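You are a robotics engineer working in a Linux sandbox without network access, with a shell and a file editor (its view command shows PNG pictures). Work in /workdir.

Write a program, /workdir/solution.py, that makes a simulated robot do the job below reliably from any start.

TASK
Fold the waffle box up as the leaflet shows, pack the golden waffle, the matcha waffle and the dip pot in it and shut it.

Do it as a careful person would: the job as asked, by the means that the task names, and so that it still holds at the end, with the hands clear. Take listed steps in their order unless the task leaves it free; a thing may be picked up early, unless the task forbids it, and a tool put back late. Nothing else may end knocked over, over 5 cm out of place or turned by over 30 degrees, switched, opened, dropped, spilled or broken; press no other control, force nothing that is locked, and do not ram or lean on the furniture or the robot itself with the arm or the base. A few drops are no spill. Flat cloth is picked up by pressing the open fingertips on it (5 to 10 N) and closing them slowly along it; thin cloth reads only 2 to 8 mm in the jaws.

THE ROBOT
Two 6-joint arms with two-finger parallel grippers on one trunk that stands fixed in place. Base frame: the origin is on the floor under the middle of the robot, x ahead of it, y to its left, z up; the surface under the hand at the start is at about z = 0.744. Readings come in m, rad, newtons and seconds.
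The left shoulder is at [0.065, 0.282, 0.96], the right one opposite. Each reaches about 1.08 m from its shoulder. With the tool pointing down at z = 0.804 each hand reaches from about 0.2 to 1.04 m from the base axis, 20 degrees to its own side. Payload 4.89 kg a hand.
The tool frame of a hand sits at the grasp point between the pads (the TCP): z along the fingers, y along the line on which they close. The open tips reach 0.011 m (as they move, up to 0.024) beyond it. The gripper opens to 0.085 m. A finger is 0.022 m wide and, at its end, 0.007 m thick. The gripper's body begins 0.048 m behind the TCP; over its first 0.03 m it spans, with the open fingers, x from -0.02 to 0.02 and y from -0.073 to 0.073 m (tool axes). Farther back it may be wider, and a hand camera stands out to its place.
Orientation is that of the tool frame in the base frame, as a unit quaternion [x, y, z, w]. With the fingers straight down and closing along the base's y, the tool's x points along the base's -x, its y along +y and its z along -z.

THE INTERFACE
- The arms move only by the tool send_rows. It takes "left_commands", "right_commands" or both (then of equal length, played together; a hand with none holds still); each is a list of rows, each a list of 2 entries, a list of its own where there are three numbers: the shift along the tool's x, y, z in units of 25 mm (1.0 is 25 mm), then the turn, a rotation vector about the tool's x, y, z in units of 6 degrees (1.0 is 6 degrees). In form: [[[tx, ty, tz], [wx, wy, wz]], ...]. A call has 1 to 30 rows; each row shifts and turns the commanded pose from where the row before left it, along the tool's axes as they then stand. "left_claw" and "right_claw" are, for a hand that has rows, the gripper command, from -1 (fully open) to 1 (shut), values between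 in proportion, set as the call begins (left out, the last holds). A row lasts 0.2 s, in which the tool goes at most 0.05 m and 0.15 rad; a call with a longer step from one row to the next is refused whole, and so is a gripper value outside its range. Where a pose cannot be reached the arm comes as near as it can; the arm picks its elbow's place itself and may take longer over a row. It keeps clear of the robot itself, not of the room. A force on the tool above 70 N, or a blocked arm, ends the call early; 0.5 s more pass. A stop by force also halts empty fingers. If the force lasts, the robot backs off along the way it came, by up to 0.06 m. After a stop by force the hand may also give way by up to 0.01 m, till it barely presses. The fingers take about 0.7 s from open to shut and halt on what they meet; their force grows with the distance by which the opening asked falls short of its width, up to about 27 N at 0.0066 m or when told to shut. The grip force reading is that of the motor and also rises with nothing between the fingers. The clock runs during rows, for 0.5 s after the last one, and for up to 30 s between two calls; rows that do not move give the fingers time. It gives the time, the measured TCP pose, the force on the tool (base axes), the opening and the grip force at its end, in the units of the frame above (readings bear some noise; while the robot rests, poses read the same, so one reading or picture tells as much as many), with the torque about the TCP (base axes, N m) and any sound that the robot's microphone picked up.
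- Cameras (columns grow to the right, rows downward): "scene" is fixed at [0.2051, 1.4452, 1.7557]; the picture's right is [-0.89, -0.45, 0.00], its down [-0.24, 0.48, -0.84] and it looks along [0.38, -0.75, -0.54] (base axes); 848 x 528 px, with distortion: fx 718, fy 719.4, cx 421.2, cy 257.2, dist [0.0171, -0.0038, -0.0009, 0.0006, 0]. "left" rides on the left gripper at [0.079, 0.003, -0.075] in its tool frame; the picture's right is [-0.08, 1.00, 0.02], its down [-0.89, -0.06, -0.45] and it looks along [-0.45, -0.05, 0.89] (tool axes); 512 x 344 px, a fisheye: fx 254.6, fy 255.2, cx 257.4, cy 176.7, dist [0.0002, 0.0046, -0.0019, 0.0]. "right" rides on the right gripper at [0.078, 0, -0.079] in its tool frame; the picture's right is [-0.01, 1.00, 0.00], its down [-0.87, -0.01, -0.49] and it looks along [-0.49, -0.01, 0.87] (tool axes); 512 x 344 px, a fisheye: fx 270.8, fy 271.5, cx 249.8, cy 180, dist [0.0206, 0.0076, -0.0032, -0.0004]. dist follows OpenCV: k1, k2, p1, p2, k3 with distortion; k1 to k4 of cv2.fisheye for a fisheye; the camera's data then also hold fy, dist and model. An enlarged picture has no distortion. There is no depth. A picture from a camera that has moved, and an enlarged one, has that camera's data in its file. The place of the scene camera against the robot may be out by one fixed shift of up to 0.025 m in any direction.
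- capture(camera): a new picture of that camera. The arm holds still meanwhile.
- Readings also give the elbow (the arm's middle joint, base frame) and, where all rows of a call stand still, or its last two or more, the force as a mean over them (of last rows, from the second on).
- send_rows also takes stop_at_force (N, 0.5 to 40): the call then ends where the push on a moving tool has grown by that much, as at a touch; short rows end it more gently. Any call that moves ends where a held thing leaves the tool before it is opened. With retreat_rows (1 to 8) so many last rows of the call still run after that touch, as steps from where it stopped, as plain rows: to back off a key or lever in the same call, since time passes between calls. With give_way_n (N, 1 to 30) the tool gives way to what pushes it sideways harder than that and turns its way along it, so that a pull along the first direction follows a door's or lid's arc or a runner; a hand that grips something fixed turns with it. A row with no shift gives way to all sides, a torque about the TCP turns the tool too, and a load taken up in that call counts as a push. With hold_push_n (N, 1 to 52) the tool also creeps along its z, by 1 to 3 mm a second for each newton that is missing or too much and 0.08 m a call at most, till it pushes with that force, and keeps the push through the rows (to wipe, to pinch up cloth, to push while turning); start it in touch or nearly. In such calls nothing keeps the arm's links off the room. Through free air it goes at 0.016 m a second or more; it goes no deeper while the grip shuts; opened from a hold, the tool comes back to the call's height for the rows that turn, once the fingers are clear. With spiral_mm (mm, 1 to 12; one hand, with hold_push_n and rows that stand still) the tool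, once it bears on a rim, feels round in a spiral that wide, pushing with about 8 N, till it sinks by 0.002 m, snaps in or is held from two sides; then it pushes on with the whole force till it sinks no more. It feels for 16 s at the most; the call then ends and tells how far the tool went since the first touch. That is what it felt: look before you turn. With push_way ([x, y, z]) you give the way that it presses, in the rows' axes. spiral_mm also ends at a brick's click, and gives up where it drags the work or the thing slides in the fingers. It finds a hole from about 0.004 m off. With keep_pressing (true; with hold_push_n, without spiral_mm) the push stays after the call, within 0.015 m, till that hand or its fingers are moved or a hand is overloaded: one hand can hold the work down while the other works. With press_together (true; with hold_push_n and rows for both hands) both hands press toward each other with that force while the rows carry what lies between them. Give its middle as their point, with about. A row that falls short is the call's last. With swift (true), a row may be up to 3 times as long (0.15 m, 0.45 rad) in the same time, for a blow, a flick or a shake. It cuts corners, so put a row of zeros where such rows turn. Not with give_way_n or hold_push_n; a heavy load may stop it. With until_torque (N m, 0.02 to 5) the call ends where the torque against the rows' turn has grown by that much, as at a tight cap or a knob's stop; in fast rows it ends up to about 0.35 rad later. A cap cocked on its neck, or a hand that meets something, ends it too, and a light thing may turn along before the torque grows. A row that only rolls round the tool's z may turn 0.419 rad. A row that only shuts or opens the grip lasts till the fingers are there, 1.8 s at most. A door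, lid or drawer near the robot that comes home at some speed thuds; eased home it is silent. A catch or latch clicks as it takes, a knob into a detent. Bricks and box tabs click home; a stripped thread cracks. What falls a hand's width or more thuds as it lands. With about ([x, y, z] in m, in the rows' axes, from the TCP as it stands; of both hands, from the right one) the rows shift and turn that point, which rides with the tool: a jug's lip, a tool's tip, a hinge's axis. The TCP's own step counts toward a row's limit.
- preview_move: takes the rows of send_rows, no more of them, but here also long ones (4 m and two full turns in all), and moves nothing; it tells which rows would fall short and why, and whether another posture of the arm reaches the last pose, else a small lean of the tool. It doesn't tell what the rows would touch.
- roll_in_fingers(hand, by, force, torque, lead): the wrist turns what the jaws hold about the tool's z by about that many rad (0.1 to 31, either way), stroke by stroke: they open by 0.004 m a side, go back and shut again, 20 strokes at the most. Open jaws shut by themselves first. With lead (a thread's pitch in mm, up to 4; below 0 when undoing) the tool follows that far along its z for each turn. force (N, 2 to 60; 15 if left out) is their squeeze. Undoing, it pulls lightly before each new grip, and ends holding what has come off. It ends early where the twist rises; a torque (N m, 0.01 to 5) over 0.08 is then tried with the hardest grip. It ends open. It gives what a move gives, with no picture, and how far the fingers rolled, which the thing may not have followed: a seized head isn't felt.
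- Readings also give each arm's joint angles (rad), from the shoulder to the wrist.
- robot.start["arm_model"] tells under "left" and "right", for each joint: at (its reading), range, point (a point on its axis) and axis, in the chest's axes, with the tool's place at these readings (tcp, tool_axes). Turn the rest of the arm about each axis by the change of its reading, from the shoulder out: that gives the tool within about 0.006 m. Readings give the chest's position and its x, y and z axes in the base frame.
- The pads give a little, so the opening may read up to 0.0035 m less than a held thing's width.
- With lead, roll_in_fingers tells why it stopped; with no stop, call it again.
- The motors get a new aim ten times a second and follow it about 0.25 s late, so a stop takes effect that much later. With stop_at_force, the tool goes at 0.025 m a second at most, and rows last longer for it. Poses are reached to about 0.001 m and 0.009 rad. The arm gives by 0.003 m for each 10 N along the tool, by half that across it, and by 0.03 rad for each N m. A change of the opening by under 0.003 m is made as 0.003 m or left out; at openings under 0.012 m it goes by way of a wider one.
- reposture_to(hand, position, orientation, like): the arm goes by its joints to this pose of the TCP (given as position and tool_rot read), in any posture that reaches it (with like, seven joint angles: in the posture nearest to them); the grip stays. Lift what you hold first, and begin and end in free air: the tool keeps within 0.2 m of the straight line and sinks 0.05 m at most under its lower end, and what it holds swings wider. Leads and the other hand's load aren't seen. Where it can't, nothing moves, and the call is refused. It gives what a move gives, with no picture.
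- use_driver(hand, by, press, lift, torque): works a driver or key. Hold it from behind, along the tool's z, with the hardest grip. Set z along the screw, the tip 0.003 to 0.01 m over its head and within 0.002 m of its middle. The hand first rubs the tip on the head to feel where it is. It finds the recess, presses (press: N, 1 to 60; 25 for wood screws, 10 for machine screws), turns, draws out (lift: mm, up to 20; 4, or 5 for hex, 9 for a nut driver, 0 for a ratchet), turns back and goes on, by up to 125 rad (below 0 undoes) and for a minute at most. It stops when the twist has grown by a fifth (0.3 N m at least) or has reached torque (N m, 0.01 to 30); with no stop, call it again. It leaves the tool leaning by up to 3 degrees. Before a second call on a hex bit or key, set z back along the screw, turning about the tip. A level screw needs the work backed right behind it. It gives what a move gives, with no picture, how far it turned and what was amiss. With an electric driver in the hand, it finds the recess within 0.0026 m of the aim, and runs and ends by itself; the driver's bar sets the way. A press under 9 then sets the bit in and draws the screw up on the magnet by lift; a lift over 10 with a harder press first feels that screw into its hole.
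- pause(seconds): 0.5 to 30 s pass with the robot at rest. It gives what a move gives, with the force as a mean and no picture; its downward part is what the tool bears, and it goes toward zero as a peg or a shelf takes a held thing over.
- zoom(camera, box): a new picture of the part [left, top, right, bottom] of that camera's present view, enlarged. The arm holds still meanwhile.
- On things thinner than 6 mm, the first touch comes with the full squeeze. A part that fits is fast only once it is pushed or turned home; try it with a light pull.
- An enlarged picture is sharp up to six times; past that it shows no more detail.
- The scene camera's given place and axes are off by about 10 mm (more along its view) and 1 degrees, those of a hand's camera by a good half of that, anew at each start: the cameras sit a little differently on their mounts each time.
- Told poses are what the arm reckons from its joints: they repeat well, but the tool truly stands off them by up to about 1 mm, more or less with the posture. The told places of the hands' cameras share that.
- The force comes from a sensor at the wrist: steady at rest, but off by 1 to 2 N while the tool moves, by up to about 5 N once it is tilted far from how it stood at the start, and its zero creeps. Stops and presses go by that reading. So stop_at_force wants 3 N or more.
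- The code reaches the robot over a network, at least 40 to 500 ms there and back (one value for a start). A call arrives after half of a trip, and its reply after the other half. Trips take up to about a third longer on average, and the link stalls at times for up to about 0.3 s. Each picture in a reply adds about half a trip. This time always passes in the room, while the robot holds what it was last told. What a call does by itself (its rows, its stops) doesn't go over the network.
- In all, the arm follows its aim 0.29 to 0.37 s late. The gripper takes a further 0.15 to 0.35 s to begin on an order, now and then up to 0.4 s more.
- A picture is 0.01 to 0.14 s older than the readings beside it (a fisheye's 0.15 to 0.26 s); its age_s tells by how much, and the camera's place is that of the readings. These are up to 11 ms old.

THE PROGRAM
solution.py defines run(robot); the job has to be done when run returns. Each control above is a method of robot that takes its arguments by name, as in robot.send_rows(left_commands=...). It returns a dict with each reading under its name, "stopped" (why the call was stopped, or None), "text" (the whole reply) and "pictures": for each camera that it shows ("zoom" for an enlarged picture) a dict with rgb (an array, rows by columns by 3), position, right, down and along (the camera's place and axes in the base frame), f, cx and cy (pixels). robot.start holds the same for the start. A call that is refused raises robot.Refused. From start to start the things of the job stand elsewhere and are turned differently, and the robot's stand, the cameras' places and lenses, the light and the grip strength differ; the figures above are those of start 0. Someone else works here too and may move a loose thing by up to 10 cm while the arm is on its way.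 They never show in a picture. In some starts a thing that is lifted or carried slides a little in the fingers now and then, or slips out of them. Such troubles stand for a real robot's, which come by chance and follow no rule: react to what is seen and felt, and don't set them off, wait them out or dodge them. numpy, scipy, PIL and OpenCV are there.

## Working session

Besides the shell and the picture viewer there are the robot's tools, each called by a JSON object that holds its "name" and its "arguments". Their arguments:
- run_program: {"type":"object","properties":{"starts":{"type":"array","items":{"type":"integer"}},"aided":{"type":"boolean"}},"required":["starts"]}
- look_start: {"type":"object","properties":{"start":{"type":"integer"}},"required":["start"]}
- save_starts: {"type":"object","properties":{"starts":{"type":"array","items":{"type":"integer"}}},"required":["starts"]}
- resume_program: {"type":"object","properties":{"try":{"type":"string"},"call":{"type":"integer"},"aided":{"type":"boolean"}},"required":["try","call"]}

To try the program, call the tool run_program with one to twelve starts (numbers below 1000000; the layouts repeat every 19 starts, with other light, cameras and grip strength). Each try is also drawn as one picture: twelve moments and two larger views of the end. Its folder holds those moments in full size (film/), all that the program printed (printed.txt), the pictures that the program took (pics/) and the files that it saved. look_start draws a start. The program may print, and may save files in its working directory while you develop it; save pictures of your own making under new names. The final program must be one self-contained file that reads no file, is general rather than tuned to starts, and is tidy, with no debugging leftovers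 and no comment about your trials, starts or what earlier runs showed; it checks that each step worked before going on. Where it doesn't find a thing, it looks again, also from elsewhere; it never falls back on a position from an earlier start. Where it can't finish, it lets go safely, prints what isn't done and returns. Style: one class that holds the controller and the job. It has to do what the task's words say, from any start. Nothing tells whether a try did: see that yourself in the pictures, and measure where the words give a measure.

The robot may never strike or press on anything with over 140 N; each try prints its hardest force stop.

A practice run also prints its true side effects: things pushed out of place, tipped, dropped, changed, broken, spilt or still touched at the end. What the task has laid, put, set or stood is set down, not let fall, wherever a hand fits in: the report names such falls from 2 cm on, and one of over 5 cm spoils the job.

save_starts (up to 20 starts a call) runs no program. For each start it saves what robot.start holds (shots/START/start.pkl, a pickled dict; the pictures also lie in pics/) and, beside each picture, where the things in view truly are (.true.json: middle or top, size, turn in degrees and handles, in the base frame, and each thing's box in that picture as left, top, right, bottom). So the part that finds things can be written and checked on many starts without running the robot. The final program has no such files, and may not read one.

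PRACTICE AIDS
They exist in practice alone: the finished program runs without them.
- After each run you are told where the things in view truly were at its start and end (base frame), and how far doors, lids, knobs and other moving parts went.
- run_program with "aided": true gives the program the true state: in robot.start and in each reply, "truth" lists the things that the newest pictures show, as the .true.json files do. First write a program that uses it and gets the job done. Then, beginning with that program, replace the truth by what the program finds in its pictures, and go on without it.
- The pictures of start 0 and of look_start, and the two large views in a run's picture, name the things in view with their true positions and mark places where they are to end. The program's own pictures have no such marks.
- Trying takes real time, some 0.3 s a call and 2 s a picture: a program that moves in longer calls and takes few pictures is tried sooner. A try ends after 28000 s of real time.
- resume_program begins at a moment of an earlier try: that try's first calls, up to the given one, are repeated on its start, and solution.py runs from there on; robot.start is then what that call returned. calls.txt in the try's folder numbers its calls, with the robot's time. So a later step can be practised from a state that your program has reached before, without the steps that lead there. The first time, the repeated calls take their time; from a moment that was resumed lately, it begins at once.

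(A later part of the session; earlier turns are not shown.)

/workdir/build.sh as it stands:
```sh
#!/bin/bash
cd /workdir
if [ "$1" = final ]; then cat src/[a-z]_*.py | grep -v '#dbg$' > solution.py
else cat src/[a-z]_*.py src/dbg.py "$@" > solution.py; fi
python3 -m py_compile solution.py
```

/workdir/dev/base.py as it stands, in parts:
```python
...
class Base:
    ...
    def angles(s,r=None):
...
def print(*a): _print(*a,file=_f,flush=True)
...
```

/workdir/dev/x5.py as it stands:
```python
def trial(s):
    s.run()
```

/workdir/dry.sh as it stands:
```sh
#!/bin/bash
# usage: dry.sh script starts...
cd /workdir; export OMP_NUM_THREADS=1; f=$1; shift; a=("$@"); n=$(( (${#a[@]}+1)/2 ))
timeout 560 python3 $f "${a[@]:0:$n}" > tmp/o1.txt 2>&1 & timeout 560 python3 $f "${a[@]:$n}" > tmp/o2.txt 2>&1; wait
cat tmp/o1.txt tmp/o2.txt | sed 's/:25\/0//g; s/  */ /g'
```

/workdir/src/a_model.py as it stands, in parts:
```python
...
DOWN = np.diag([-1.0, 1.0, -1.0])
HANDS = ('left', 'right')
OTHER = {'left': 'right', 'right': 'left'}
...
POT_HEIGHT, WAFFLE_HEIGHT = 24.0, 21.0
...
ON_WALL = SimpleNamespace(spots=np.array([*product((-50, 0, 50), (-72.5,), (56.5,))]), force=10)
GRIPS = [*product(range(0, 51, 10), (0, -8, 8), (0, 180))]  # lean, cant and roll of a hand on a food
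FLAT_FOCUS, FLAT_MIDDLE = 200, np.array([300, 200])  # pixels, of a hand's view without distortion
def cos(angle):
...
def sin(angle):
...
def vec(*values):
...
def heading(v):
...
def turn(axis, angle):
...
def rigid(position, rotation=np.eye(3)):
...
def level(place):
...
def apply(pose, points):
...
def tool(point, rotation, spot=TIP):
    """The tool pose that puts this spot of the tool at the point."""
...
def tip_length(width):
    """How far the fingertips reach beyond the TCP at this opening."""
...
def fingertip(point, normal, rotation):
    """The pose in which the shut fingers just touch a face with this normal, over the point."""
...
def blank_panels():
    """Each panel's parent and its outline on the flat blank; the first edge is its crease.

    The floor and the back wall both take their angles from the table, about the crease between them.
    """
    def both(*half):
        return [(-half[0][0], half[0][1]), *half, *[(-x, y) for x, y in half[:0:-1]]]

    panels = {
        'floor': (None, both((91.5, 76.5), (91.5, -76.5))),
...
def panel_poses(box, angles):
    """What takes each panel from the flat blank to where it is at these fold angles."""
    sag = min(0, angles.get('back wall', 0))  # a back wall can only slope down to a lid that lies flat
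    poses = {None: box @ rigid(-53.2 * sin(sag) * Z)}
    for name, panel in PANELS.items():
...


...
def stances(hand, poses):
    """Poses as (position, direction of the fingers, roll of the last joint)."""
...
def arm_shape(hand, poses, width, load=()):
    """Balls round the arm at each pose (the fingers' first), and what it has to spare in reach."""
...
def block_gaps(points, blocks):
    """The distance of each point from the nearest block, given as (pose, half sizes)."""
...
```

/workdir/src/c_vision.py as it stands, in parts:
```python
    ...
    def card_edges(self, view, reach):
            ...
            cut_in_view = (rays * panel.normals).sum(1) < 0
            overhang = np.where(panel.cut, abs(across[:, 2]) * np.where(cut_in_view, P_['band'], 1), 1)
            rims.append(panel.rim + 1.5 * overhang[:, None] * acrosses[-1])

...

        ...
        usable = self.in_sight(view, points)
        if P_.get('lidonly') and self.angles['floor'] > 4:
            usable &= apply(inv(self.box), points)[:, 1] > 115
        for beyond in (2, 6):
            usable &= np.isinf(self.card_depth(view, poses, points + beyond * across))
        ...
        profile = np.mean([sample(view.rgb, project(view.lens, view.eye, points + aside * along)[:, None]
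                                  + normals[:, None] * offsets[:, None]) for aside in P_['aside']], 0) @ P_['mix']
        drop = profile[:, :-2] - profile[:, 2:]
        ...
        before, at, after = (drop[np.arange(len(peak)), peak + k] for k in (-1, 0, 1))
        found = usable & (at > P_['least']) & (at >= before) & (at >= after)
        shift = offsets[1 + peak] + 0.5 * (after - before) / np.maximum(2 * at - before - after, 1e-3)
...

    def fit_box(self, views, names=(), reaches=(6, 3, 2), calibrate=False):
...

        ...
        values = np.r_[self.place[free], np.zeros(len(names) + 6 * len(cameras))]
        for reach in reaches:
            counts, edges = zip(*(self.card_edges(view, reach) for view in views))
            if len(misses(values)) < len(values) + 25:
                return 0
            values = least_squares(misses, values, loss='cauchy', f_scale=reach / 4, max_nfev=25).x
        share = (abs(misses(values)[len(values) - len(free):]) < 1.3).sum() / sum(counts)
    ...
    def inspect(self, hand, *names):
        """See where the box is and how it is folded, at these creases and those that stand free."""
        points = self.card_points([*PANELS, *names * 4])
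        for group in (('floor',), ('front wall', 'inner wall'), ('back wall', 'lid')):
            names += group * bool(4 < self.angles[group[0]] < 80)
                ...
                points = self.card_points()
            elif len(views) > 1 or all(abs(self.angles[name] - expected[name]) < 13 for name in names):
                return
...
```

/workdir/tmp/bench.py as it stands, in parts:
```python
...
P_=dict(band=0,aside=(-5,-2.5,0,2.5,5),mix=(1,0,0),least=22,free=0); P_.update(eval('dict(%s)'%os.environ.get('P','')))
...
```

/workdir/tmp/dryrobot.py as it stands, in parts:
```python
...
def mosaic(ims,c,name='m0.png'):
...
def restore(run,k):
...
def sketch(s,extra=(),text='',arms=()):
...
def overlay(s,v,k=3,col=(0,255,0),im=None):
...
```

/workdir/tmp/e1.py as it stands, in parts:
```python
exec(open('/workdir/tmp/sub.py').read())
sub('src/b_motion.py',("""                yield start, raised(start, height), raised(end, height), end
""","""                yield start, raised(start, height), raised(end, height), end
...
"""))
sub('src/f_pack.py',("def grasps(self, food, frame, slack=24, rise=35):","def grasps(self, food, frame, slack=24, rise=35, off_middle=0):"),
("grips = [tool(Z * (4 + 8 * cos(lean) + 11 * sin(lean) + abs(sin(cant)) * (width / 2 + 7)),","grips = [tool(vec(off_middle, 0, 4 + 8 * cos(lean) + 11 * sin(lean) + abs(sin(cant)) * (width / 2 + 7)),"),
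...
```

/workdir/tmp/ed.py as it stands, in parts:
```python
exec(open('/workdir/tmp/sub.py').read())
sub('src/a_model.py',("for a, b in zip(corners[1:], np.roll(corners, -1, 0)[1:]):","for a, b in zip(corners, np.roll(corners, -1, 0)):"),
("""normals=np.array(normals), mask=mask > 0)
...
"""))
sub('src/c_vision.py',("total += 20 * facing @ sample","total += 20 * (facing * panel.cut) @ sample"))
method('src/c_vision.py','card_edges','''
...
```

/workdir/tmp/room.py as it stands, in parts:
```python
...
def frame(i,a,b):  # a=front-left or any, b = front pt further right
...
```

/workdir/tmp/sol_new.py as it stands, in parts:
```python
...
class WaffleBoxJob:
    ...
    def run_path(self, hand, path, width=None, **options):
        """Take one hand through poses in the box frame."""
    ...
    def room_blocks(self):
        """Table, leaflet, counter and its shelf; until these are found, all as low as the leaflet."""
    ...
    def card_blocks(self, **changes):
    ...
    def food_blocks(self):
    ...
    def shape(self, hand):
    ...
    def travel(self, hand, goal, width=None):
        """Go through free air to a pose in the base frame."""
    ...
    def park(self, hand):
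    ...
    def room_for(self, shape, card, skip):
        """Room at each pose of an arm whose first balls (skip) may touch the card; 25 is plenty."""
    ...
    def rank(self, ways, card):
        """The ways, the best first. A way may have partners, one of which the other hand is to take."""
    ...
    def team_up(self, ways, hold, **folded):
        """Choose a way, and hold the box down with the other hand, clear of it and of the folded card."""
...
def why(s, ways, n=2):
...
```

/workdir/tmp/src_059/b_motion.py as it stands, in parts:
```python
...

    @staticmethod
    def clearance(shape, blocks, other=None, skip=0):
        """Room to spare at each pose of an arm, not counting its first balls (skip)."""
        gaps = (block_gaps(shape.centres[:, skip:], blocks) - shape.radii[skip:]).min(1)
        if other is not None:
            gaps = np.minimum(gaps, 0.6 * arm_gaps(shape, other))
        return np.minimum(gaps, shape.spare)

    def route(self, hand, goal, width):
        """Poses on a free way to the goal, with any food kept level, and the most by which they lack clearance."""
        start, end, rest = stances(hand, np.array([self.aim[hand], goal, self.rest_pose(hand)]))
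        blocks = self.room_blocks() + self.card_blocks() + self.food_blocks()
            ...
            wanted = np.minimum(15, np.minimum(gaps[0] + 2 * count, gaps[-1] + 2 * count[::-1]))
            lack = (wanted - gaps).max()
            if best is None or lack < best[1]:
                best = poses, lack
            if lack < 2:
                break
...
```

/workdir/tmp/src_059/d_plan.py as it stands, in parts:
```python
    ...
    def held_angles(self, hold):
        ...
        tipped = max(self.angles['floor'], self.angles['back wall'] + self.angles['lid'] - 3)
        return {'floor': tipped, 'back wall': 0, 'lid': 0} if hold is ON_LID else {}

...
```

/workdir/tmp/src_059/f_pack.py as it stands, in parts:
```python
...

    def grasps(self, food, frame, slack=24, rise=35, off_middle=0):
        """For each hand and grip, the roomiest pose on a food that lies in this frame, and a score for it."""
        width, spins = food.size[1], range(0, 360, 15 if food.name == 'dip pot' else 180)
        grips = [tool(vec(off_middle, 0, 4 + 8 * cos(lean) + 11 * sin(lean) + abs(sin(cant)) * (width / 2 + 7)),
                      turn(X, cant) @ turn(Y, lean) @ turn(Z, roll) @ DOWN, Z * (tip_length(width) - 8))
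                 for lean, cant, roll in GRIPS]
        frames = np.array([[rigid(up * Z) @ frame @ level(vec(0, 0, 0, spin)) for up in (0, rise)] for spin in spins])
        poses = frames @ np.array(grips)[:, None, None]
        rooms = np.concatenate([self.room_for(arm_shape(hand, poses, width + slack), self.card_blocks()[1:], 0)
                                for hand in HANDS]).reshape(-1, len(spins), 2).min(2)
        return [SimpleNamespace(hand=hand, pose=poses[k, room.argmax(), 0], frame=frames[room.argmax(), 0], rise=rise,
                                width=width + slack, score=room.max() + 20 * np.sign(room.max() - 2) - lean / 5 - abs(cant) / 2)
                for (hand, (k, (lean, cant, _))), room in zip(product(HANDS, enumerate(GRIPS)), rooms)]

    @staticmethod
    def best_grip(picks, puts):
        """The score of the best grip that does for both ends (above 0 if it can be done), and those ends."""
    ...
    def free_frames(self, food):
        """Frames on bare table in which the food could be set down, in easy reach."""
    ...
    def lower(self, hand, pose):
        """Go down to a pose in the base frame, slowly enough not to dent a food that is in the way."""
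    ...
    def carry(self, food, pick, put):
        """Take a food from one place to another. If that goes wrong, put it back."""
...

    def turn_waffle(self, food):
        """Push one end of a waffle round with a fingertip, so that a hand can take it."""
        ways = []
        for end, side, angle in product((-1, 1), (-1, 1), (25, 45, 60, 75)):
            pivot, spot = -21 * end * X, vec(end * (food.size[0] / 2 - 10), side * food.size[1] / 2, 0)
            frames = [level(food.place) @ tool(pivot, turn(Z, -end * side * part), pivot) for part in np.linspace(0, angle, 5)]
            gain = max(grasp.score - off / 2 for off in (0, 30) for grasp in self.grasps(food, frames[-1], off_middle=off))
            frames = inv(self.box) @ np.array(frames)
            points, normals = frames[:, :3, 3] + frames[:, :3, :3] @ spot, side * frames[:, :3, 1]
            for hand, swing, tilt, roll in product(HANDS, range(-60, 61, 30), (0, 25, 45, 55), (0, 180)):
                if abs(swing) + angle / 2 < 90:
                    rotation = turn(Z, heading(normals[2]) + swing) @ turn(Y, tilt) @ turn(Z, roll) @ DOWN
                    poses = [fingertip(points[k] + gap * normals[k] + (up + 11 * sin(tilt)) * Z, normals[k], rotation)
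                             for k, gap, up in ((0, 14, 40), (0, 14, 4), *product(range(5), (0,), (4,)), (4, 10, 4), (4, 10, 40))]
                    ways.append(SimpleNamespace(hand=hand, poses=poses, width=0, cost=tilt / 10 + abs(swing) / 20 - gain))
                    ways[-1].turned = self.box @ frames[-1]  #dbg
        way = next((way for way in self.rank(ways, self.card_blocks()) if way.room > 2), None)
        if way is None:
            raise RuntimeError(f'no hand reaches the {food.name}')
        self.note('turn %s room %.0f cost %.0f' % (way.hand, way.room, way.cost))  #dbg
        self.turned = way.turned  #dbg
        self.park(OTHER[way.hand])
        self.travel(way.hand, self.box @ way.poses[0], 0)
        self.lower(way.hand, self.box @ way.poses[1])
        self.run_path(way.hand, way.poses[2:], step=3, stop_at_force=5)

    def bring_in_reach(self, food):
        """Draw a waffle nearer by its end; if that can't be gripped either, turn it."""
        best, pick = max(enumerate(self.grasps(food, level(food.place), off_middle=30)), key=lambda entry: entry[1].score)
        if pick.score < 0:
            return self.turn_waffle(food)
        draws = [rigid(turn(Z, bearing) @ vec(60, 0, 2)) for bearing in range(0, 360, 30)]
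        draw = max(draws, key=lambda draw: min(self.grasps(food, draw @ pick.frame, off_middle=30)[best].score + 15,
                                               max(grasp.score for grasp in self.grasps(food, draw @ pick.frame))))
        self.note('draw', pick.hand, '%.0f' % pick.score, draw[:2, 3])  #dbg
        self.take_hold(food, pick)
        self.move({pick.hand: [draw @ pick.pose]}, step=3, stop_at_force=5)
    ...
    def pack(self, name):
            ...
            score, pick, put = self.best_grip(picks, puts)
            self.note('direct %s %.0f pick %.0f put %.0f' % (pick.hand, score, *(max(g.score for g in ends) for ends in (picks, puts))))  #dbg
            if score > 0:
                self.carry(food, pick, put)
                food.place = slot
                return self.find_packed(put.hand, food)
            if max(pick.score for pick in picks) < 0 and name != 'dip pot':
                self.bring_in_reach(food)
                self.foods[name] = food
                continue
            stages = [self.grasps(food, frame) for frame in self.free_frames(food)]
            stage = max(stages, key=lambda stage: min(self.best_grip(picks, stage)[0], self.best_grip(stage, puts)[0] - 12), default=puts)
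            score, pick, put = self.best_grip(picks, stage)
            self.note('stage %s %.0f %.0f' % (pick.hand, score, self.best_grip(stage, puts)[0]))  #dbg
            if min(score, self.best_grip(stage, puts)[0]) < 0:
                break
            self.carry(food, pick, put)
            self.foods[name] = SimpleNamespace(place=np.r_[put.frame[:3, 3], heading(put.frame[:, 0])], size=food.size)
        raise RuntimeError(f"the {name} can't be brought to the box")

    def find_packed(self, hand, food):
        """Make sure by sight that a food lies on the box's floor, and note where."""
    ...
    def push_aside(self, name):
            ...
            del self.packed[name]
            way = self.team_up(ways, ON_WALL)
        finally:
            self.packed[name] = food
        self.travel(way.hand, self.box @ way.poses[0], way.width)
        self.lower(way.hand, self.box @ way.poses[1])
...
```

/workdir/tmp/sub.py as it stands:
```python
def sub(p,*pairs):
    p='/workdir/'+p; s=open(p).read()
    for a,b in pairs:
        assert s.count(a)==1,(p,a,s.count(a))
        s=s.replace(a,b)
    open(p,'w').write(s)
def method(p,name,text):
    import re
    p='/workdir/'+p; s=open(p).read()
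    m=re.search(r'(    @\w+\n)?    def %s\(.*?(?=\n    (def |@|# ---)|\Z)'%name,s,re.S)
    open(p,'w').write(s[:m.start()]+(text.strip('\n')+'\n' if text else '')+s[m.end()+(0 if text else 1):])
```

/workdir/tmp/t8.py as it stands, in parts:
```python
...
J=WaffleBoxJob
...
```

```bash
cd /workdir && python3 - <<'EOF'
exec(open('/workdir/tmp/sub.py').read())
sub('src/c_vision.py',("        if P_.get('lidonly') and self.angles['floor'] > 4:\n            usable &= apply(inv(self.box), points)[:, 1] > 115\n",""),
("P_['band']","0.3"),("P_['aside']], 0) @ P_['mix']","np.linspace(-5, 5, 5)], 0) @ (1, 0, -0.6)"),("P_['least']","15"),
("for group in (('floor',), ('front wall', 'inner wall'), ('back wall', 'lid')):","for group in (('floor', 'back wall'), ('front wall', 'inner wall'), ('back wall', 'lid')):"),
("""        for reach in reaches:
            counts""","""        bounds = values - 50, values + 50
        for reach in reaches:
            counts"""),
("least_squares(misses, values, loss","least_squares(misses, values, bounds=bounds, loss"))
sub('src/a_model.py',("""    sag = min(0, angles.get('back wall', 0))  # a back wall can only slope down to a lid that lies flat
""","""    sag = min(0, max(angles.get('back wall', 0), -angles.get('floor', 0)))
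"""),
("""    The floor and the back wall both take their angles from the table, about the crease between them.
""","""    The floor and the back wall both take their angles from the table, about the crease between them.
    From a floor that is tipped up, the back wall may slope down to a lid that lies flat.
"""))
sub('src/d_plan.py',("{'floor': tipped, 'back wall': 0, 'lid': 0}","{'floor': tipped, 'back wall': -3, 'lid': 0}"))
EOF
./build.sh dev/x5.py; P="sag=1" ./dry.sh tmp/bench.py 0 1 ; python3 tmp/bsum.py 
cat > tmp/v3.py <<'EOF'
exec(open('/workdir/tmp/dryrobot.py').read())
for run,k in [('055_start2',48)]+[('059_start2',k) for k in (53,54,57,60)]:
    s,v=restore(run,k); s.look=lambda *a:v; s.inspect('left')
EOF
python3 tmp/v3.py
```

```text
0.2 s each
0.2 s each
  early 180 match 1.2/1.9/2.5/3.4 fit 1.1/1.4/1.8/2.4 ang 0.0/3.9/8.3/14.7 share 0.61/0.74
  tray 105 match 1.7/2.8/5.0/7.4 fit 1.2/2.0/3.8/6.2 ang 2.3/5.4/17.0/42.7 share 0.50/0.67
  tipped 93 match 1.7/3.5/7.9/14.8 fit 1.3/2.3/5.0/13.5 ang 2.3/4.2/7.1/18.4 share 0.51/0.74
fit_box share 0.57 n 336 [731.2 196.4 748.3  31.9] true-est [-1.4 -2.   0.2] yaw 1.1 t0 BW 34/30 L -5/5
fit_box share 0.55 n 337 [731.4 196.6 748.3  31.9] true-est [-1.7 -2.   0.2] yaw 1.1 t0 BW 33/30 L -4/5
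fit_box share 0.63 n 324 [730.3 195.6 748.3  32.5] true-est [-0.3 -1.7  0.2] yaw 0.5 t0 BW 36/30 L -3/5
fit_box share 0.61 n 336 [730.9 195.9 748.3  32.6] true-est [-0.9 -1.7  0.2] yaw 0.4 t0 BW 35/30 L -1/5
fit_box share 0.58 n 337 [731.1 196.5 748.3  31.9] true-est [-1.4 -2.1  0.2] yaw 1.1 t0 BW 33/30 L -4/5
```

```bash
cd /workdir && python3 - <<'EOF'
exec(open('/workdir/tmp/sub.py').read())
method('src/f_pack.py','turn_waffle','''
    def turn_waffle(self, food):
        """Push or rake one end of a waffle round the other with a fingertip, so that a hand can take it."""
        def ease(frame):
            return max(grasp.score - off / 2 for off in (0, 30) for grasp in self.grasps(food, frame, off_middle=off))

        things = self.room_blocks()[1:] + self.card_blocks() + self.food_blocks()
        outline = vec(*product((-0.5, 0, 0.5), (-0.5, 0.5), (0, 1))) * food.size
        ways, before = [], ease(level(food.place))
        for end, side, angle in product((-1, 1), (-1, 1), (25, 45, 60, 75)):
            pivot, spot = -45 * end * X, vec(end * (food.size[0] / 2 - 13), side * food.size[1] / 2, 0)
            frames = [level(food.place) @ tool(pivot, turn(Z, -end * side * part), pivot) for part in np.linspace(0, angle, 5)]
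            swept = np.concatenate([apply(frame, outline) for frame in frames[1:]])
            gain = ease(frames[-1]) - before
            if gain < 0 or block_gaps(swept, things).min() < 8 or apply(inv(level(self.corner)), swept)[:, 0].min() < 15:
                continue
            frames = inv(self.box) @ np.array(frames)
            points, normals = frames[:, :3, 3] + frames[:, :3, :3] @ spot, side * frames[:, :3, 1]
            for hand, swing, tilt, roll in product(HANDS, range(-165, 181, 15), (0, 25, 40, 55), (0, 180)):
                rotation = turn(Z, heading(normals[2]) + swing) @ turn(Y, tilt) @ turn(Z, roll) @ DOWN
                low = 4 + tilt / 8
                overreach = (WAFFLE_HEIGHT - low) * np.maximum(normals @ rotation[:, 2], 0) / cos(tilt)
                poses = [fingertip(points[k] + (gap + overreach[k]) * normals[k] + (up + 11 * sin(tilt)) * Z, normals[k], rotation)
                         for k, gap, up in ((0, 0, 40), (0, 8 - tilt / 6, low), *product(range(1, 5), (0,), (low,)), (4, 6, low), (4, 6, 40))]
                ways.append(SimpleNamespace(hand=hand, poses=poses, width=0, cost=tilt / 10 + 3 * abs(sin(swing)) - gain))
                ways[-1].turned = self.box @ frames[-1], (angle, swing, tilt)  #dbg
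        way = next((way for way in self.rank(ways, self.card_blocks()) if way.room > -3), None)
        if way is None:
            raise RuntimeError(f'no hand reaches the {food.name}')
        self.note('turn %s room %.0f cost %.0f' % (way.hand, way.room, way.cost - before), way.turned[1])  #dbg
        self.turned = way.turned[0]  #dbg
        self.park(OTHER[way.hand])
        self.travel(way.hand, self.box @ way.poses[0], 0)
        self.lower(way.hand, self.box @ way.poses[1])
        self.run_path(way.hand, way.poses[2:], step=3, stop_at_force=5)
''')
sub('src/c_vision.py',("elif len(views) > 1 or all(abs(","elif len(views) > 1 or all(name != 'lid' and abs("))
EOF
./build.sh dev/x5.py; ./dry.sh tmp/t6.py $(seq 0 18) > tmp/t6.out; grep -c FAIL tmp/t6.out; cut -c1-20 tmp/t6.out | tr '\n' ';'
```

```text
0
0 37s sim 849 |ls L*;1 28s sim 840 |rs L*;2 32s sim 832 |ls R*;3 26s sim 858 |ls L*;4 29s sim 835 |rs L*;5 36s sim 818 |ls L*;6 22s sim 848 |ls L*;7 74s sim 884 |ls L:;8 40s sim 881 |rs L*;9 67s sim 902 |ls R*;10 30s sim 877 |rs L;11 37s sim 874 |ls R;12 28s sim 884 |rs L;13 30s sim 829 |rs L;14 57s sim 941 |ls R;15 28s sim 831 |rs L;16 34s sim 828 |ls L;17 47s sim 838 |ls L;18 90s sim 947 |ls L;
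```

```bash
cd /workdir && ./dry.sh tmp/t8.py 2 4 5 7 8 9 15 17 18
```

```text
2 28s sim 435 |pack R -243,-243,45 turn L:25/120 (25, 0, 40) by-25 R -181,-181,45 FAIL no hand reaches the golden waffle |push FAIL 'golden waffle' |pack R 39,43,45 lean13 h120 |push L:12/0* (25 25 71) |pack R 37,37,45 lean40 h120 |shut L* L*
4 23s sim 627 |pack R 37,37,45 lean21 h250 |push R:16/0* |pack R -59,-59,21 turn R:25/-34 (60, 150, 40) by60 R 18,39,21 lean30 h276 OFF |push R* |pack R 43,43,45 lean10 h250 |shut R:25/8* R*
5 25s sim 557 |pack R 41,41,45 lean20 h254 OFF |push L:14/0* (25 17 279) |pack R -111,-111,30 turn R:21/-29 (25, 135, 40) by25 R 24,35,30 lean30 h120 |push L* |pack L 41,41,45 lean20 h120 |shut L* L*
7 14s sim 358 |pack L h120 |push L:10/0* (25 20 63) travel R 23 lack 27.5 FAIL the R arm has no free way |pack L -38,43,-38 stage L 43 -38 FAIL the matcha waffle can't be brought to the box |push FAIL 'matcha waffle' |pack L 39,39,45 lean30 h253 |shut move by [-145.1 139.6 0. -24. ] from 12 slide L L* L*
8 19s sim 679 |pack R 39,43,45 lean30 h235 OFF |push move by [ 3.1 -120. 0. 0. ] from -40 slide L R:13/0* (25 25 71) |pack R 14,34,31 lean40 h219 |push R* |pack R 27,39,45 lean30 h180 |shut move by [ -3.1 120. 0. 0. ] from -40 slide L:25/4 R* R:22/0*
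9 29s sim 713 |pack R -169,-169,45 turn R:23/-34 (60, 150, 40) by60 R -70,39,45 stage R 33 45 lean41 h250 L h250 |push L:11/0* (25 25 71) |pack L 22,39,28 lean8 h120 |push move by [-59.1 58.7 0. -24. ] from -18 slide L L:24/0* |pack L 41,41,45 lean20 h120 |shut L* L*
15 17s sim 527 |pack R -30,-30,45 draw R 12 [-30. 52.] R 35,37,45 lean31 h253 |push move by [ 14.6 -78.7 0. 0. ] from -6 slide L L:13/0* (25 25 288) |pack R 39,41,42 lean20 h255 OFF |push move by [ 7.3 -39.3 0. 0. ] from 11 slide L R* |pack R 27,27,45 lean10 travel R 26 lack 8.8 h241 travel R 59 lack 14.2 h62 FAIL the R arm has no free way |shut move by [ 0.9 122.2 0. -24. ] from -40 slide L travel R 34 lack 14.9 FAIL the R arm has no free way
17 15s sim 625 |pack L 43,43,45 lean10 h120 |push L:11/0* (25 25 71) |pack R 11,19,31 lean41 h208 OFF travel R 23 lack 6.6 |push move by [-22.4 -6. 0. -24. ] from 5 slide L L* |pack L h120 |shut L* L*
18 28s sim 630 |pack L h120 |push L:11/0* (25 25 71) |pack L -282,-282,32 turn L:4/-32 (75, -150, 55) by-75 L 29,39,32 lean30 h120 |push move by [-27. 29.5 0. -24. ] from -18 slide L L:23/0* |pack L h120 |shut L* L*
```

```bash
cd /workdir && python3 - <<'EOF'
exec(open('/workdir/tmp/sub.py').read())
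sub('src/f_pack.py',("            way = self.team_up(ways, ON_WALL)\n        finally:\n            self.packed[name] = food\n","""            way = self.rank(ways, self.card_blocks())[0]
            if self.retries or way.room < 2:
                way = self.team_up(ways, ON_WALL)
            else:
                self.park(OTHER[way.hand])
        finally:
            self.packed[name] = food
"""))
EOF
./build.sh dev/x5.py
cat > tmp/t10.py <<'EOF'
src=open('/workdir/tmp/t8.py').read()
a,b=src.split("for i in map(int,sys.argv[1:]):")
exec(a); ims=[]
ro2=J.route
def route(s,h,goal,w):
    r=ro2(s,h,goal,w)
    if s.carried and (r[1]>2 or 'OFF' in out[-1]):
        im=sketch(s,text='%d %s lack %.0f'%(i,out[-1],r[1]),arms=[arm_shape(h,s.aim[h],w)])
        P=r[0][:,:3,3]; cv2.polylines(im,[np.int32(np.c_[(950-P[:,1])/4.5,(1300-P[:,0])/4.5])],False,(0,255,255)); ims.append(im)
        st=stances(h,np.array([s.aim[h],goal])); out.append('[z %s roll %.0f -> z %s roll %.0f]'%(np.round(st[0,3:6],1),st[0,6],np.round(st[1,3:6],1),st[1,6]))
    return r
J.route=route
exec("for i in map(int,sys.argv[1:]):"+b)
mosaic(ims,4)
EOF
python3 tmp/t10.py 1 4 5 8 14 15 17
```

```text
1 9s sim 520 |pack R 41,41,45 lean20 h253 |push |pack R 31,43,31 lean10 h250 |push |pack R 41,41,45 lean20 h253 |shut R:25/8* R:25/0*
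4 18s sim 552 |pack R 37,37,45 lean21 h250 |push |pack R -59,-59,21 turn R:25/-34 (60, 150, 40) by60 R 18,39,21 lean30 h276 OFF [z [ 0.  -0.5 -0.9] roll -98 -> z [-0.   0.5 -0.9] roll 115] |push |pack R 43,43,45 lean10 h250 |shut R:25/8* R:25/0*
5 18s sim 538 |pack R 41,41,45 lean20 h254 OFF [z [ 0.2 -0.2 -0.9] roll -128 -> z [-0.1  0.3 -0.9] roll 105] |push |pack R -111,-111,30 turn R:21/-29 (25, 135, 40) by25 R 24,35,30 lean30 h120 |push |pack L 41,41,45 lean20 h120 |shut L:25/0* L:25/0*
8 9s sim 572 |pack R 39,43,45 lean30 h235 OFF [z [-0.  -0.5 -0.9] roll -73 -> z [-0.   0.5 -0.9] roll 120] |push |pack R -36,34,31 stage R 31 31 lean50 h61 L 31,45,31 lean0 h250 |push |pack R 27,39,45 lean30 h250 |shut R:25/0* R:22/0*
14 11s sim 577 |pack R 34,37,45 lean40 h208 OFF [z [ 0.1 -0.6 -0.8] roll -91 -> z [-0.1  0.6 -0.8] roll 97] |push |pack R 19,39,19 lean20 h120 |push |pack R 43,43,45 lean10 h120 |shut L:25/0* move by [-4.5 39.7  0.   0. ] from 7 slide L:13/4 L:25/0*
15 9s sim 555 |pack R -30,-30,45 draw R 12 [-30.  52.] R 35,37,45 lean31 h253 |push |pack R 37,41,42 lean30 h255 OFF [z [ 0.1 -0.5 -0.9] roll -82 -> z [-0.1  0.5 -0.9] roll 114] |push |pack R 41,41,45 lean20 h250 |shut R:25/8* R:25/4*
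17 12s sim 537 |pack L 43,43,45 lean10 h120 |push |pack R 11,19,31 lean41 h208 OFF [z [ 0.7 -0.  -0.8] roll -157 -> z [ 0.5 -0.4 -0.8] roll -83] travel R 23 lack 6.6 |push |pack L h120 |shut L:25/0* move by [-22.4  -6.    0.  -24. ] from -12 slide L:25/0 L:25/0*
```

View /workdir/tmp/m0.png

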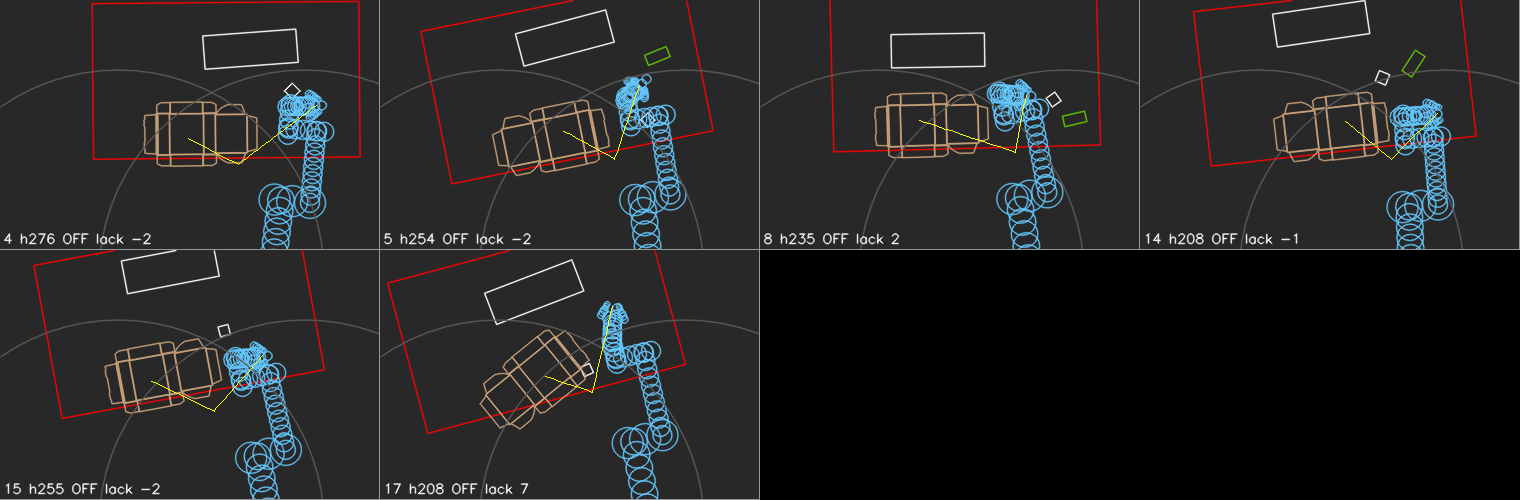

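```bash
cd /workdir && python3 - <<'EOF'
exec(open('/workdir/tmp/sub.py').read())
method('src/f_pack.py','grasps','''
    def grasps(self, food, frame, slack=24, rise=35, off_middle=0):
        """The poses on a food that lies in this frame, by hand, grip and spin; those that score above 0 will do."""
        width, spins = food.size[1], range(0, 360, 15 if food.name == 'dip pot' else 180)
        grips = [tool(vec(off_middle, 0, 4 + 8 * cos(lean) + 11 * sin(lean) + abs(sin(cant)) * (width / 2 + 7)),
                      turn(X, cant) @ turn(Y, lean) @ turn(Z, roll) @ DOWN, Z * (tip_length(width) - 8))
                 for lean, cant, roll in GRIPS]
        frames = np.array([[rigid(up * Z) @ frame @ level(vec(0, 0, 0, spin)) for up in (0, rise)] for spin in spins])
        poses = frames @ np.array(grips)[:, None, None]
        rooms = np.reshape([self.room_for(arm_shape(hand, poses, width + slack), self.card_blocks()[1:], 0)
                            for hand in HANDS], (2, len(GRIPS), len(spins), 2)).min(3)
        rows = np.reshape([stances(hand, np.concatenate(poses[:, :, 0])) for hand in HANDS], (*rooms.shape, 7))
        return SimpleNamespace(poses=poses[:, :, 0], frames=frames[:, 0], stances=rows, rise=rise, width=width + slack,
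                               scores=rooms + 20 * np.sign(rooms - 2) - abs(GRIPS) @ vec((0.2,), (0.5,), (0,)))
''')
method('src/f_pack.py','best_grip','''
    @staticmethod
    def best_grip(picks, puts):
        """The score of the best grip that does for both ends with little turning between them, and those ends."""
        change = picks.stances[:, :, :, None] - puts.stances[:, :, None]
        scores = np.minimum(picks.scores[:, :, :, None], puts.scores[:, :, None])
        scores -= np.maximum(scores, 0) * np.tanh(0.8 * norm(change[..., 3:6], axis=-1) + abs(change[..., 6]) / 1000)
        hand, grip, *spins = np.unravel_index(scores.argmax(), scores.shape)
        return scores.max(), *(SimpleNamespace(hand=HANDS[hand], pose=end.poses[grip, spin], frame=end.frames[spin],
                                               rise=end.rise, width=end.width) for end, spin in zip((picks, puts), spins))
''')
sub('src/a_model.py',("GRIPS = [*product(range(0, 51, 10), (0, -8, 8), (0, 180))]","GRIPS = vec(*product(range(0, 51, 10), (0, -8, 8), (0, 180)))"))
sub('src/f_pack.py',
("return max(grasp.score - off / 2 for off in (0, 30) for grasp in self.grasps(food, frame, off_middle=off))","return max(self.grasps(food, frame, off_middle=off).scores.max() - off / 2 for off in (0, 30))"),
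("""        best, pick = max(enumerate(self.grasps(food, level(food.place), off_middle=30)), key=lambda entry: entry[1].score)
        if pick.score < 0:
""","""        picks = self.grasps(food, level(food.place), off_middle=30)
        score, pick, _ = self.best_grip(picks, picks)
        if score < 0:
"""),
("""min(self.grasps(food, draw @ pick.frame, off_middle=30)[best].score + 15,
                                               max(grasp.score for grasp in self.grasps(food, draw @ pick.frame))))
""","""min(
            self.grasps(food, draw @ level(food.place), off_middle=30).scores.flat[picks.scores.argmax()] + 15,
            self.grasps(food, draw @ level(food.place)).scores.max()))
"""),("'%.0f' % pick.score","'%.0f' % score"),
("*(max(g.score for g in ends) for ends in (picks, puts))","picks.scores.max(), puts.scores.max()"),
("""            if score > 0:
                self.carry(food, pick, put)
                food.place = slot
                return self.find_packed(put.hand, food)
            if max(pick.score for pick in picks) < 0 and name != 'dip pot':
                self.bring_in_reach(food)
                self.foods[name] = food
                continue
            stages = [self.grasps(food, frame) for frame in self.free_frames(food)]
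            stage = max(stages, key=lambda stage: min(self.best_grip(picks, stage)[0], self.best_grip(stage, puts)[0] - 12), default=puts)
            score, pick, put = self.best_grip(picks, stage)
            self.note('stage %s %.0f %.0f' % (pick.hand, score, self.best_grip(stage, puts)[0]))  #dbg
            if min(score, self.best_grip(stage, puts)[0]) < 0:
                break
            self.carry(food, pick, put)
            self.foods[name] = SimpleNamespace(place=np.r_[put.frame[:3, 3], heading(put.frame[:, 0])], size=food.size)
""","""            if picks.scores.max() < 0 and name != 'dip pot':
                self.bring_in_reach(food)
                self.foods[name] = food
                continue
            goal = puts
            for stage in [self.grasps(food, frame) for frame in self.free_frames(food) if score < 15]:
                staged = 0.7 * min(self.best_grip(picks, stage)[0], 0.7 * self.best_grip(stage, puts)[0])
                if staged > score:
                    score, goal = staged, stage
            if score < 0:
                break
            _, pick, put = self.best_grip(picks, goal)
            self.note('stage %s %.0f' % (pick.hand, score)) if goal is not puts else 0  #dbg
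            self.carry(food, pick, put)
            if goal is puts:
                food.place = slot
                return self.find_packed(put.hand, food)
            self.foods[name] = SimpleNamespace(place=np.r_[put.frame[:3, 3], heading(put.frame[:, 0])], size=food.size)
"""))
sub('src/b_motion.py',("""            lack = (wanted - gaps).max()
""","""            lack = (wanted - gaps).max()
            if self.carried and apply(inv(level(self.corner)), poses[:, :3, 3])[:, 0].min() < 25:
                lack = max(lack, 0) + 5
"""))
EOF
./build.sh dev/x5.py; ./dry.sh tmp/t8.py $(seq 0 18) | sed 's/|push |pack/|/g'
```

```text
Traceback (most recent call last):
 File "/workdir/tmp/t8.py", line 2, in <module>
 exec(open('/workdir/tmp/dryrobot.py').read())
 ~~~~^^^^^^^^^^^^^^^^^^^^^^^^^^^^^^^^^^^^^^^^^
 File "<string>", line 2, in <module>
 File "<string>", line 37, in <module>
NameError: name 'vec' is not defined
Traceback (most recent call last):
 File "/workdir/tmp/t8.py", line 2, in <module>
 exec(open('/workdir/tmp/dryrobot.py').read())
 ~~~~^^^^^^^^^^^^^^^^^^^^^^^^^^^^^^^^^^^^^^^^^
 File "<string>", line 2, in <module>
 File "<string>", line 37, in <module>
NameError: name 'vec' is not defined
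```

```bash
cd /workdir && sed -i 's/^GRIPS = vec(\*product(range(0, 51, 10), (0, -8, 8), (0, 180)))/GRIPS = np.array([*product(range(0, 51, 10), (0, -8, 8), (0, 180))])/' src/a_model.py && ./build.sh dev/x5.py; ./dry.sh tmp/t8.py $(seq 0 18) | sed 's/|push |pack/|/g'
```

```text
0 8s sim 491 |pack R 39,43,45 lean10 h120 | R 20,22,35 lean13 h120 | R h120 |shut L* L*
1 8s sim 506 |pack R 26,41,45 lean21 h251 travel R 33 lack 3.1 | R 27,43,31 lean10 h250 | R 36,41,45 lean20 h180 |shut R:25/8* R*
2 24s sim 421 |pack R -243,-243,45 turn L:25/120 (25, 0, 40) by-25 R -181,-181,45 FAIL no hand reaches the golden waffle |push FAIL 'golden waffle' |pack R 26,43,45 lean13 h120 | R 34,37,45 lean40 h120 |shut L* L*
3 9s sim 521 |pack R 41,43,45 lean10 h120 | R 8,32,27 stage R 13 lean50 h61 R 27,45,27 lean0 h120 | R 41,43,45 lean10 h120 |shut L* L*
4 18s sim 539 |pack R 23,37,45 lean21 h250 | R -59,-59,21 turn R:25/-34 (60, 150, 40) by60 R 17,39,21 lean30 h253 travel R 27 lack 9.2 | R 40,43,45 lean10 h180 |shut R:25/8* R*
5 18s sim 521 |pack R 31,41,45 lean10 h120 | R -111,-111,30 turn R:21/-29 (25, 135, 40) by25 R 16,35,30 lean30 h120 | R 38,41,45 lean20 h120 |shut L* L*
6 7s sim 492 |pack R 42,45,45 lean0 h120 | R 27,41,30 lean10 h120 | R 41,43,44 lean10 h120 |shut L* L*
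7 10s sim 487 |pack L 44,45,45 lean0 h120 | L 25,43,27 lean0 h120 | L 22,39,45 lean21 h120 |shut move by [-145.1 139.6 0. -24. ] from 12 slide L:25/4 L* L*
8 10s sim 587 |pack R 14,43,45 stage R 22 lean10 h62 L h250 | R -36,34,31 stage R 14 lean50 h65 L 29,45,31 lean0 h250 | R 20,39,45 lean30 h180 |shut R* R:22/0*
9 23s sim 624 |pack R -169,-169,45 turn R:23/-34 (60, 150, 40) by60 R -70,39,45 stage R 14 lean41 h248 L 43,45,45 lean0 h250 | R 18,39,28 lean8 travel R 35 lack 2.5 h120 travel R 15 lack 2.3 | L 28,41,45 lean20 h120 |shut move by [-59.1 58.7 0. -24. ] from 20 slide L:19/4 L* L*
10 8s sim 506 |pack R 43,45,45 lean0 h254 | R 35,45,36 lean0 h180 | R 37,43,45 lean20 h180 |shut R* R*
11 8s sim 517 |pack R h120 | L 39,45,40 lean0 h120 | R 20,33,45 lean31 h120 |shut L* L*
12 7s sim 503 |pack R 43,45,45 lean0 h250 | R 36,45,38 lean0 h180 | R 40,43,45 lean10 h180 |shut R* R*
13 10s sim 548 |pack R 10,39,45 stage R 22 lean30 h63 R h279 | R 19,45,21 lean10 h277 | R 33,41,45 lean20 travel R 18 lack 6.8 h180 |shut R* R*
14 11s sim 566 |pack R 27,37,45 lean41 h120 | R 13,39,19 lean20 h120 | R 41,43,45 lean10 h120 |shut L* move by [-4.5 39.7 0. 0. ] from 7 slide L:13/4 L*
15 10s sim 604 |pack R -30,-30,45 draw R 12 [-30. 52.] R 14,37,45 stage R 21 lean21 h67 L 43,45,45 lean0 h250 | L 17,41,42 lean31 h250 | R 39,41,45 lean20 h250 |shut R:25/8* R:25/4*
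16 9s sim 494 |pack R 41,43,45 lean10 h120 | R 11,37,21 lean30 h120 | R 30,39,45 lean20 h120 |shut L* L*
17 13s sim 563 |pack L 36,43,45 lean10 h120 | R 7,19,31 stage R 12 lean50 h65 L 28,43,31 lean0 h120 | L h120 |shut L* move by [-22.4 -6. 0. -24. ] from -12 slide L L*
18 29s sim 540 |pack L 41,45,45 lean0 h120 | L -282,-282,32 turn L:4/-32 (75, -150, 55) by-75 L 19,39,32 lean30 h120 | L h120 |shut L* move by [-27. 29.5 0. -24. ] from -40 slide L:21/4 L*
```

```bash
cd /workdir && cat > tmp/t11.py <<'EOF'
src=open('/workdir/tmp/t8.py').read()
a,b=src.split("for i in map(int,sys.argv[1:]):")
exec(a)
rk=J.rank
def rank(s,ways,card):
    r=rk(s,ways,card)
    if ways and hasattr(ways[0],'turned'):
        for w in sorted([w for w in r if abs(w.turned[1][1])>90 and w.turned[1][0]>=45],key=lambda w:-w.room)[:6]: print(w.hand,w.turned[1],'room %.0f cost %.0f'%(w.room,w.cost),w.shape.spare.round(),why(s,[w]).strip()) if not w.__dict__.pop('x',0) else 0
        raise SystemExit
    return r
J.rank=lambda s,w,c: rank(s,w,c) if len(w)>1 else rk(s,w,c)
exec("for i in map(int,sys.argv[1:]):"+b)
EOF
python3 tmp/t11.py 2;python3 tmp/t11.py 18
```

```text
left (75, 150, 40) room -53 cost -241 [-15. -18. -10. -10.  -9.  -6.  -7.  -7.] l c-241: sp -18@1 leaf 82@1,0 ctr 313@0,19 tab 40@1,6 card -16@1,44
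left (75, 150, 40) room -53 cost -241 [-15. -18.  13.  43.  71.  93.  92.  94.] l c-241: sp -18@1 leaf 82@1,3 ctr 341@0,15 tab 38@1,19 card -16@1,44
left (45, 165, 40) room -53 cost -238 [-15. -18.  -9. -10. -10. -10. -10. -10.] l c-238: sp -18@1 leaf 82@1,0 ctr 313@0,19 tab 40@1,6 card -16@1,44
left (45, 165, 40) room -53 cost -238 [-15. -18.   1.  19.  37.  55.  51.  53.] l c-238: sp -18@1 leaf 82@1,3 ctr 341@0,15 tab 38@1,19 card -16@1,44
left (60, 135, 40) room -54 cost -239 [-13. -16.   9.  20.  20.  18.  19.  19.] l c-239: sp -16@1 leaf 79@1,0 ctr 316@0,19 tab 40@1,6 card -18@1,43
left (60, 135, 40) room -54 cost -239 [-13. -16.   9.  34.  60.  82.  79.  81.] l c-239: sp -16@1 leaf 79@1,3 ctr 351@0,15 tab 38@1,19 card -18@1,43
left (60, 150, 55) room 5 cost -313 [  8.   5.  26.  50.  76. 101.  98. 102.] l c-313: sp 5@1 leaf 46@3,11 ctr 123@0,0 tab 3@1,19 card 32@5,37
left (60, -150, 55) room 5 cost -312 [  8.   5.  25.  50.  76. 100.  97. 102.] l c-312: sp 5@1 leaf 104@1,35 ctr 75@0,0 tab 3@1,19 card 43@5,35
left (75, -150, 55) room 4 cost -314 [  7.   4.  32.  63.  94. 119. 118. 123.] l c-314: sp 4@1 leaf 91@1,35 ctr 75@0,0 tab 3@1,19 card 18@5,35
left (45, -165, 55) room 4 cost -309 [ 7.  4. 20. 38. 56. 76. 71. 76.] l c-309: sp 4@1 leaf 91@1,35 ctr 75@0,0 tab 3@1,19 card 59@1,40
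left (75, 135, 55) room 3 cost -314 [ 6.  3. 10. 11. 10.  9.  9.  9.] l c-314: sp 3@1 leaf 38@3,8 ctr 124@0,3 tab 27@5,29 card 18@5,34
left (75, 135, 55) room 3 cost -314 [  6.   3.  30.  63.  95. 120. 118. 123.] l c-314: sp 3@1 leaf 38@3,11 ctr 124@0,0 tab 3@1,19 card 18@5,34
```

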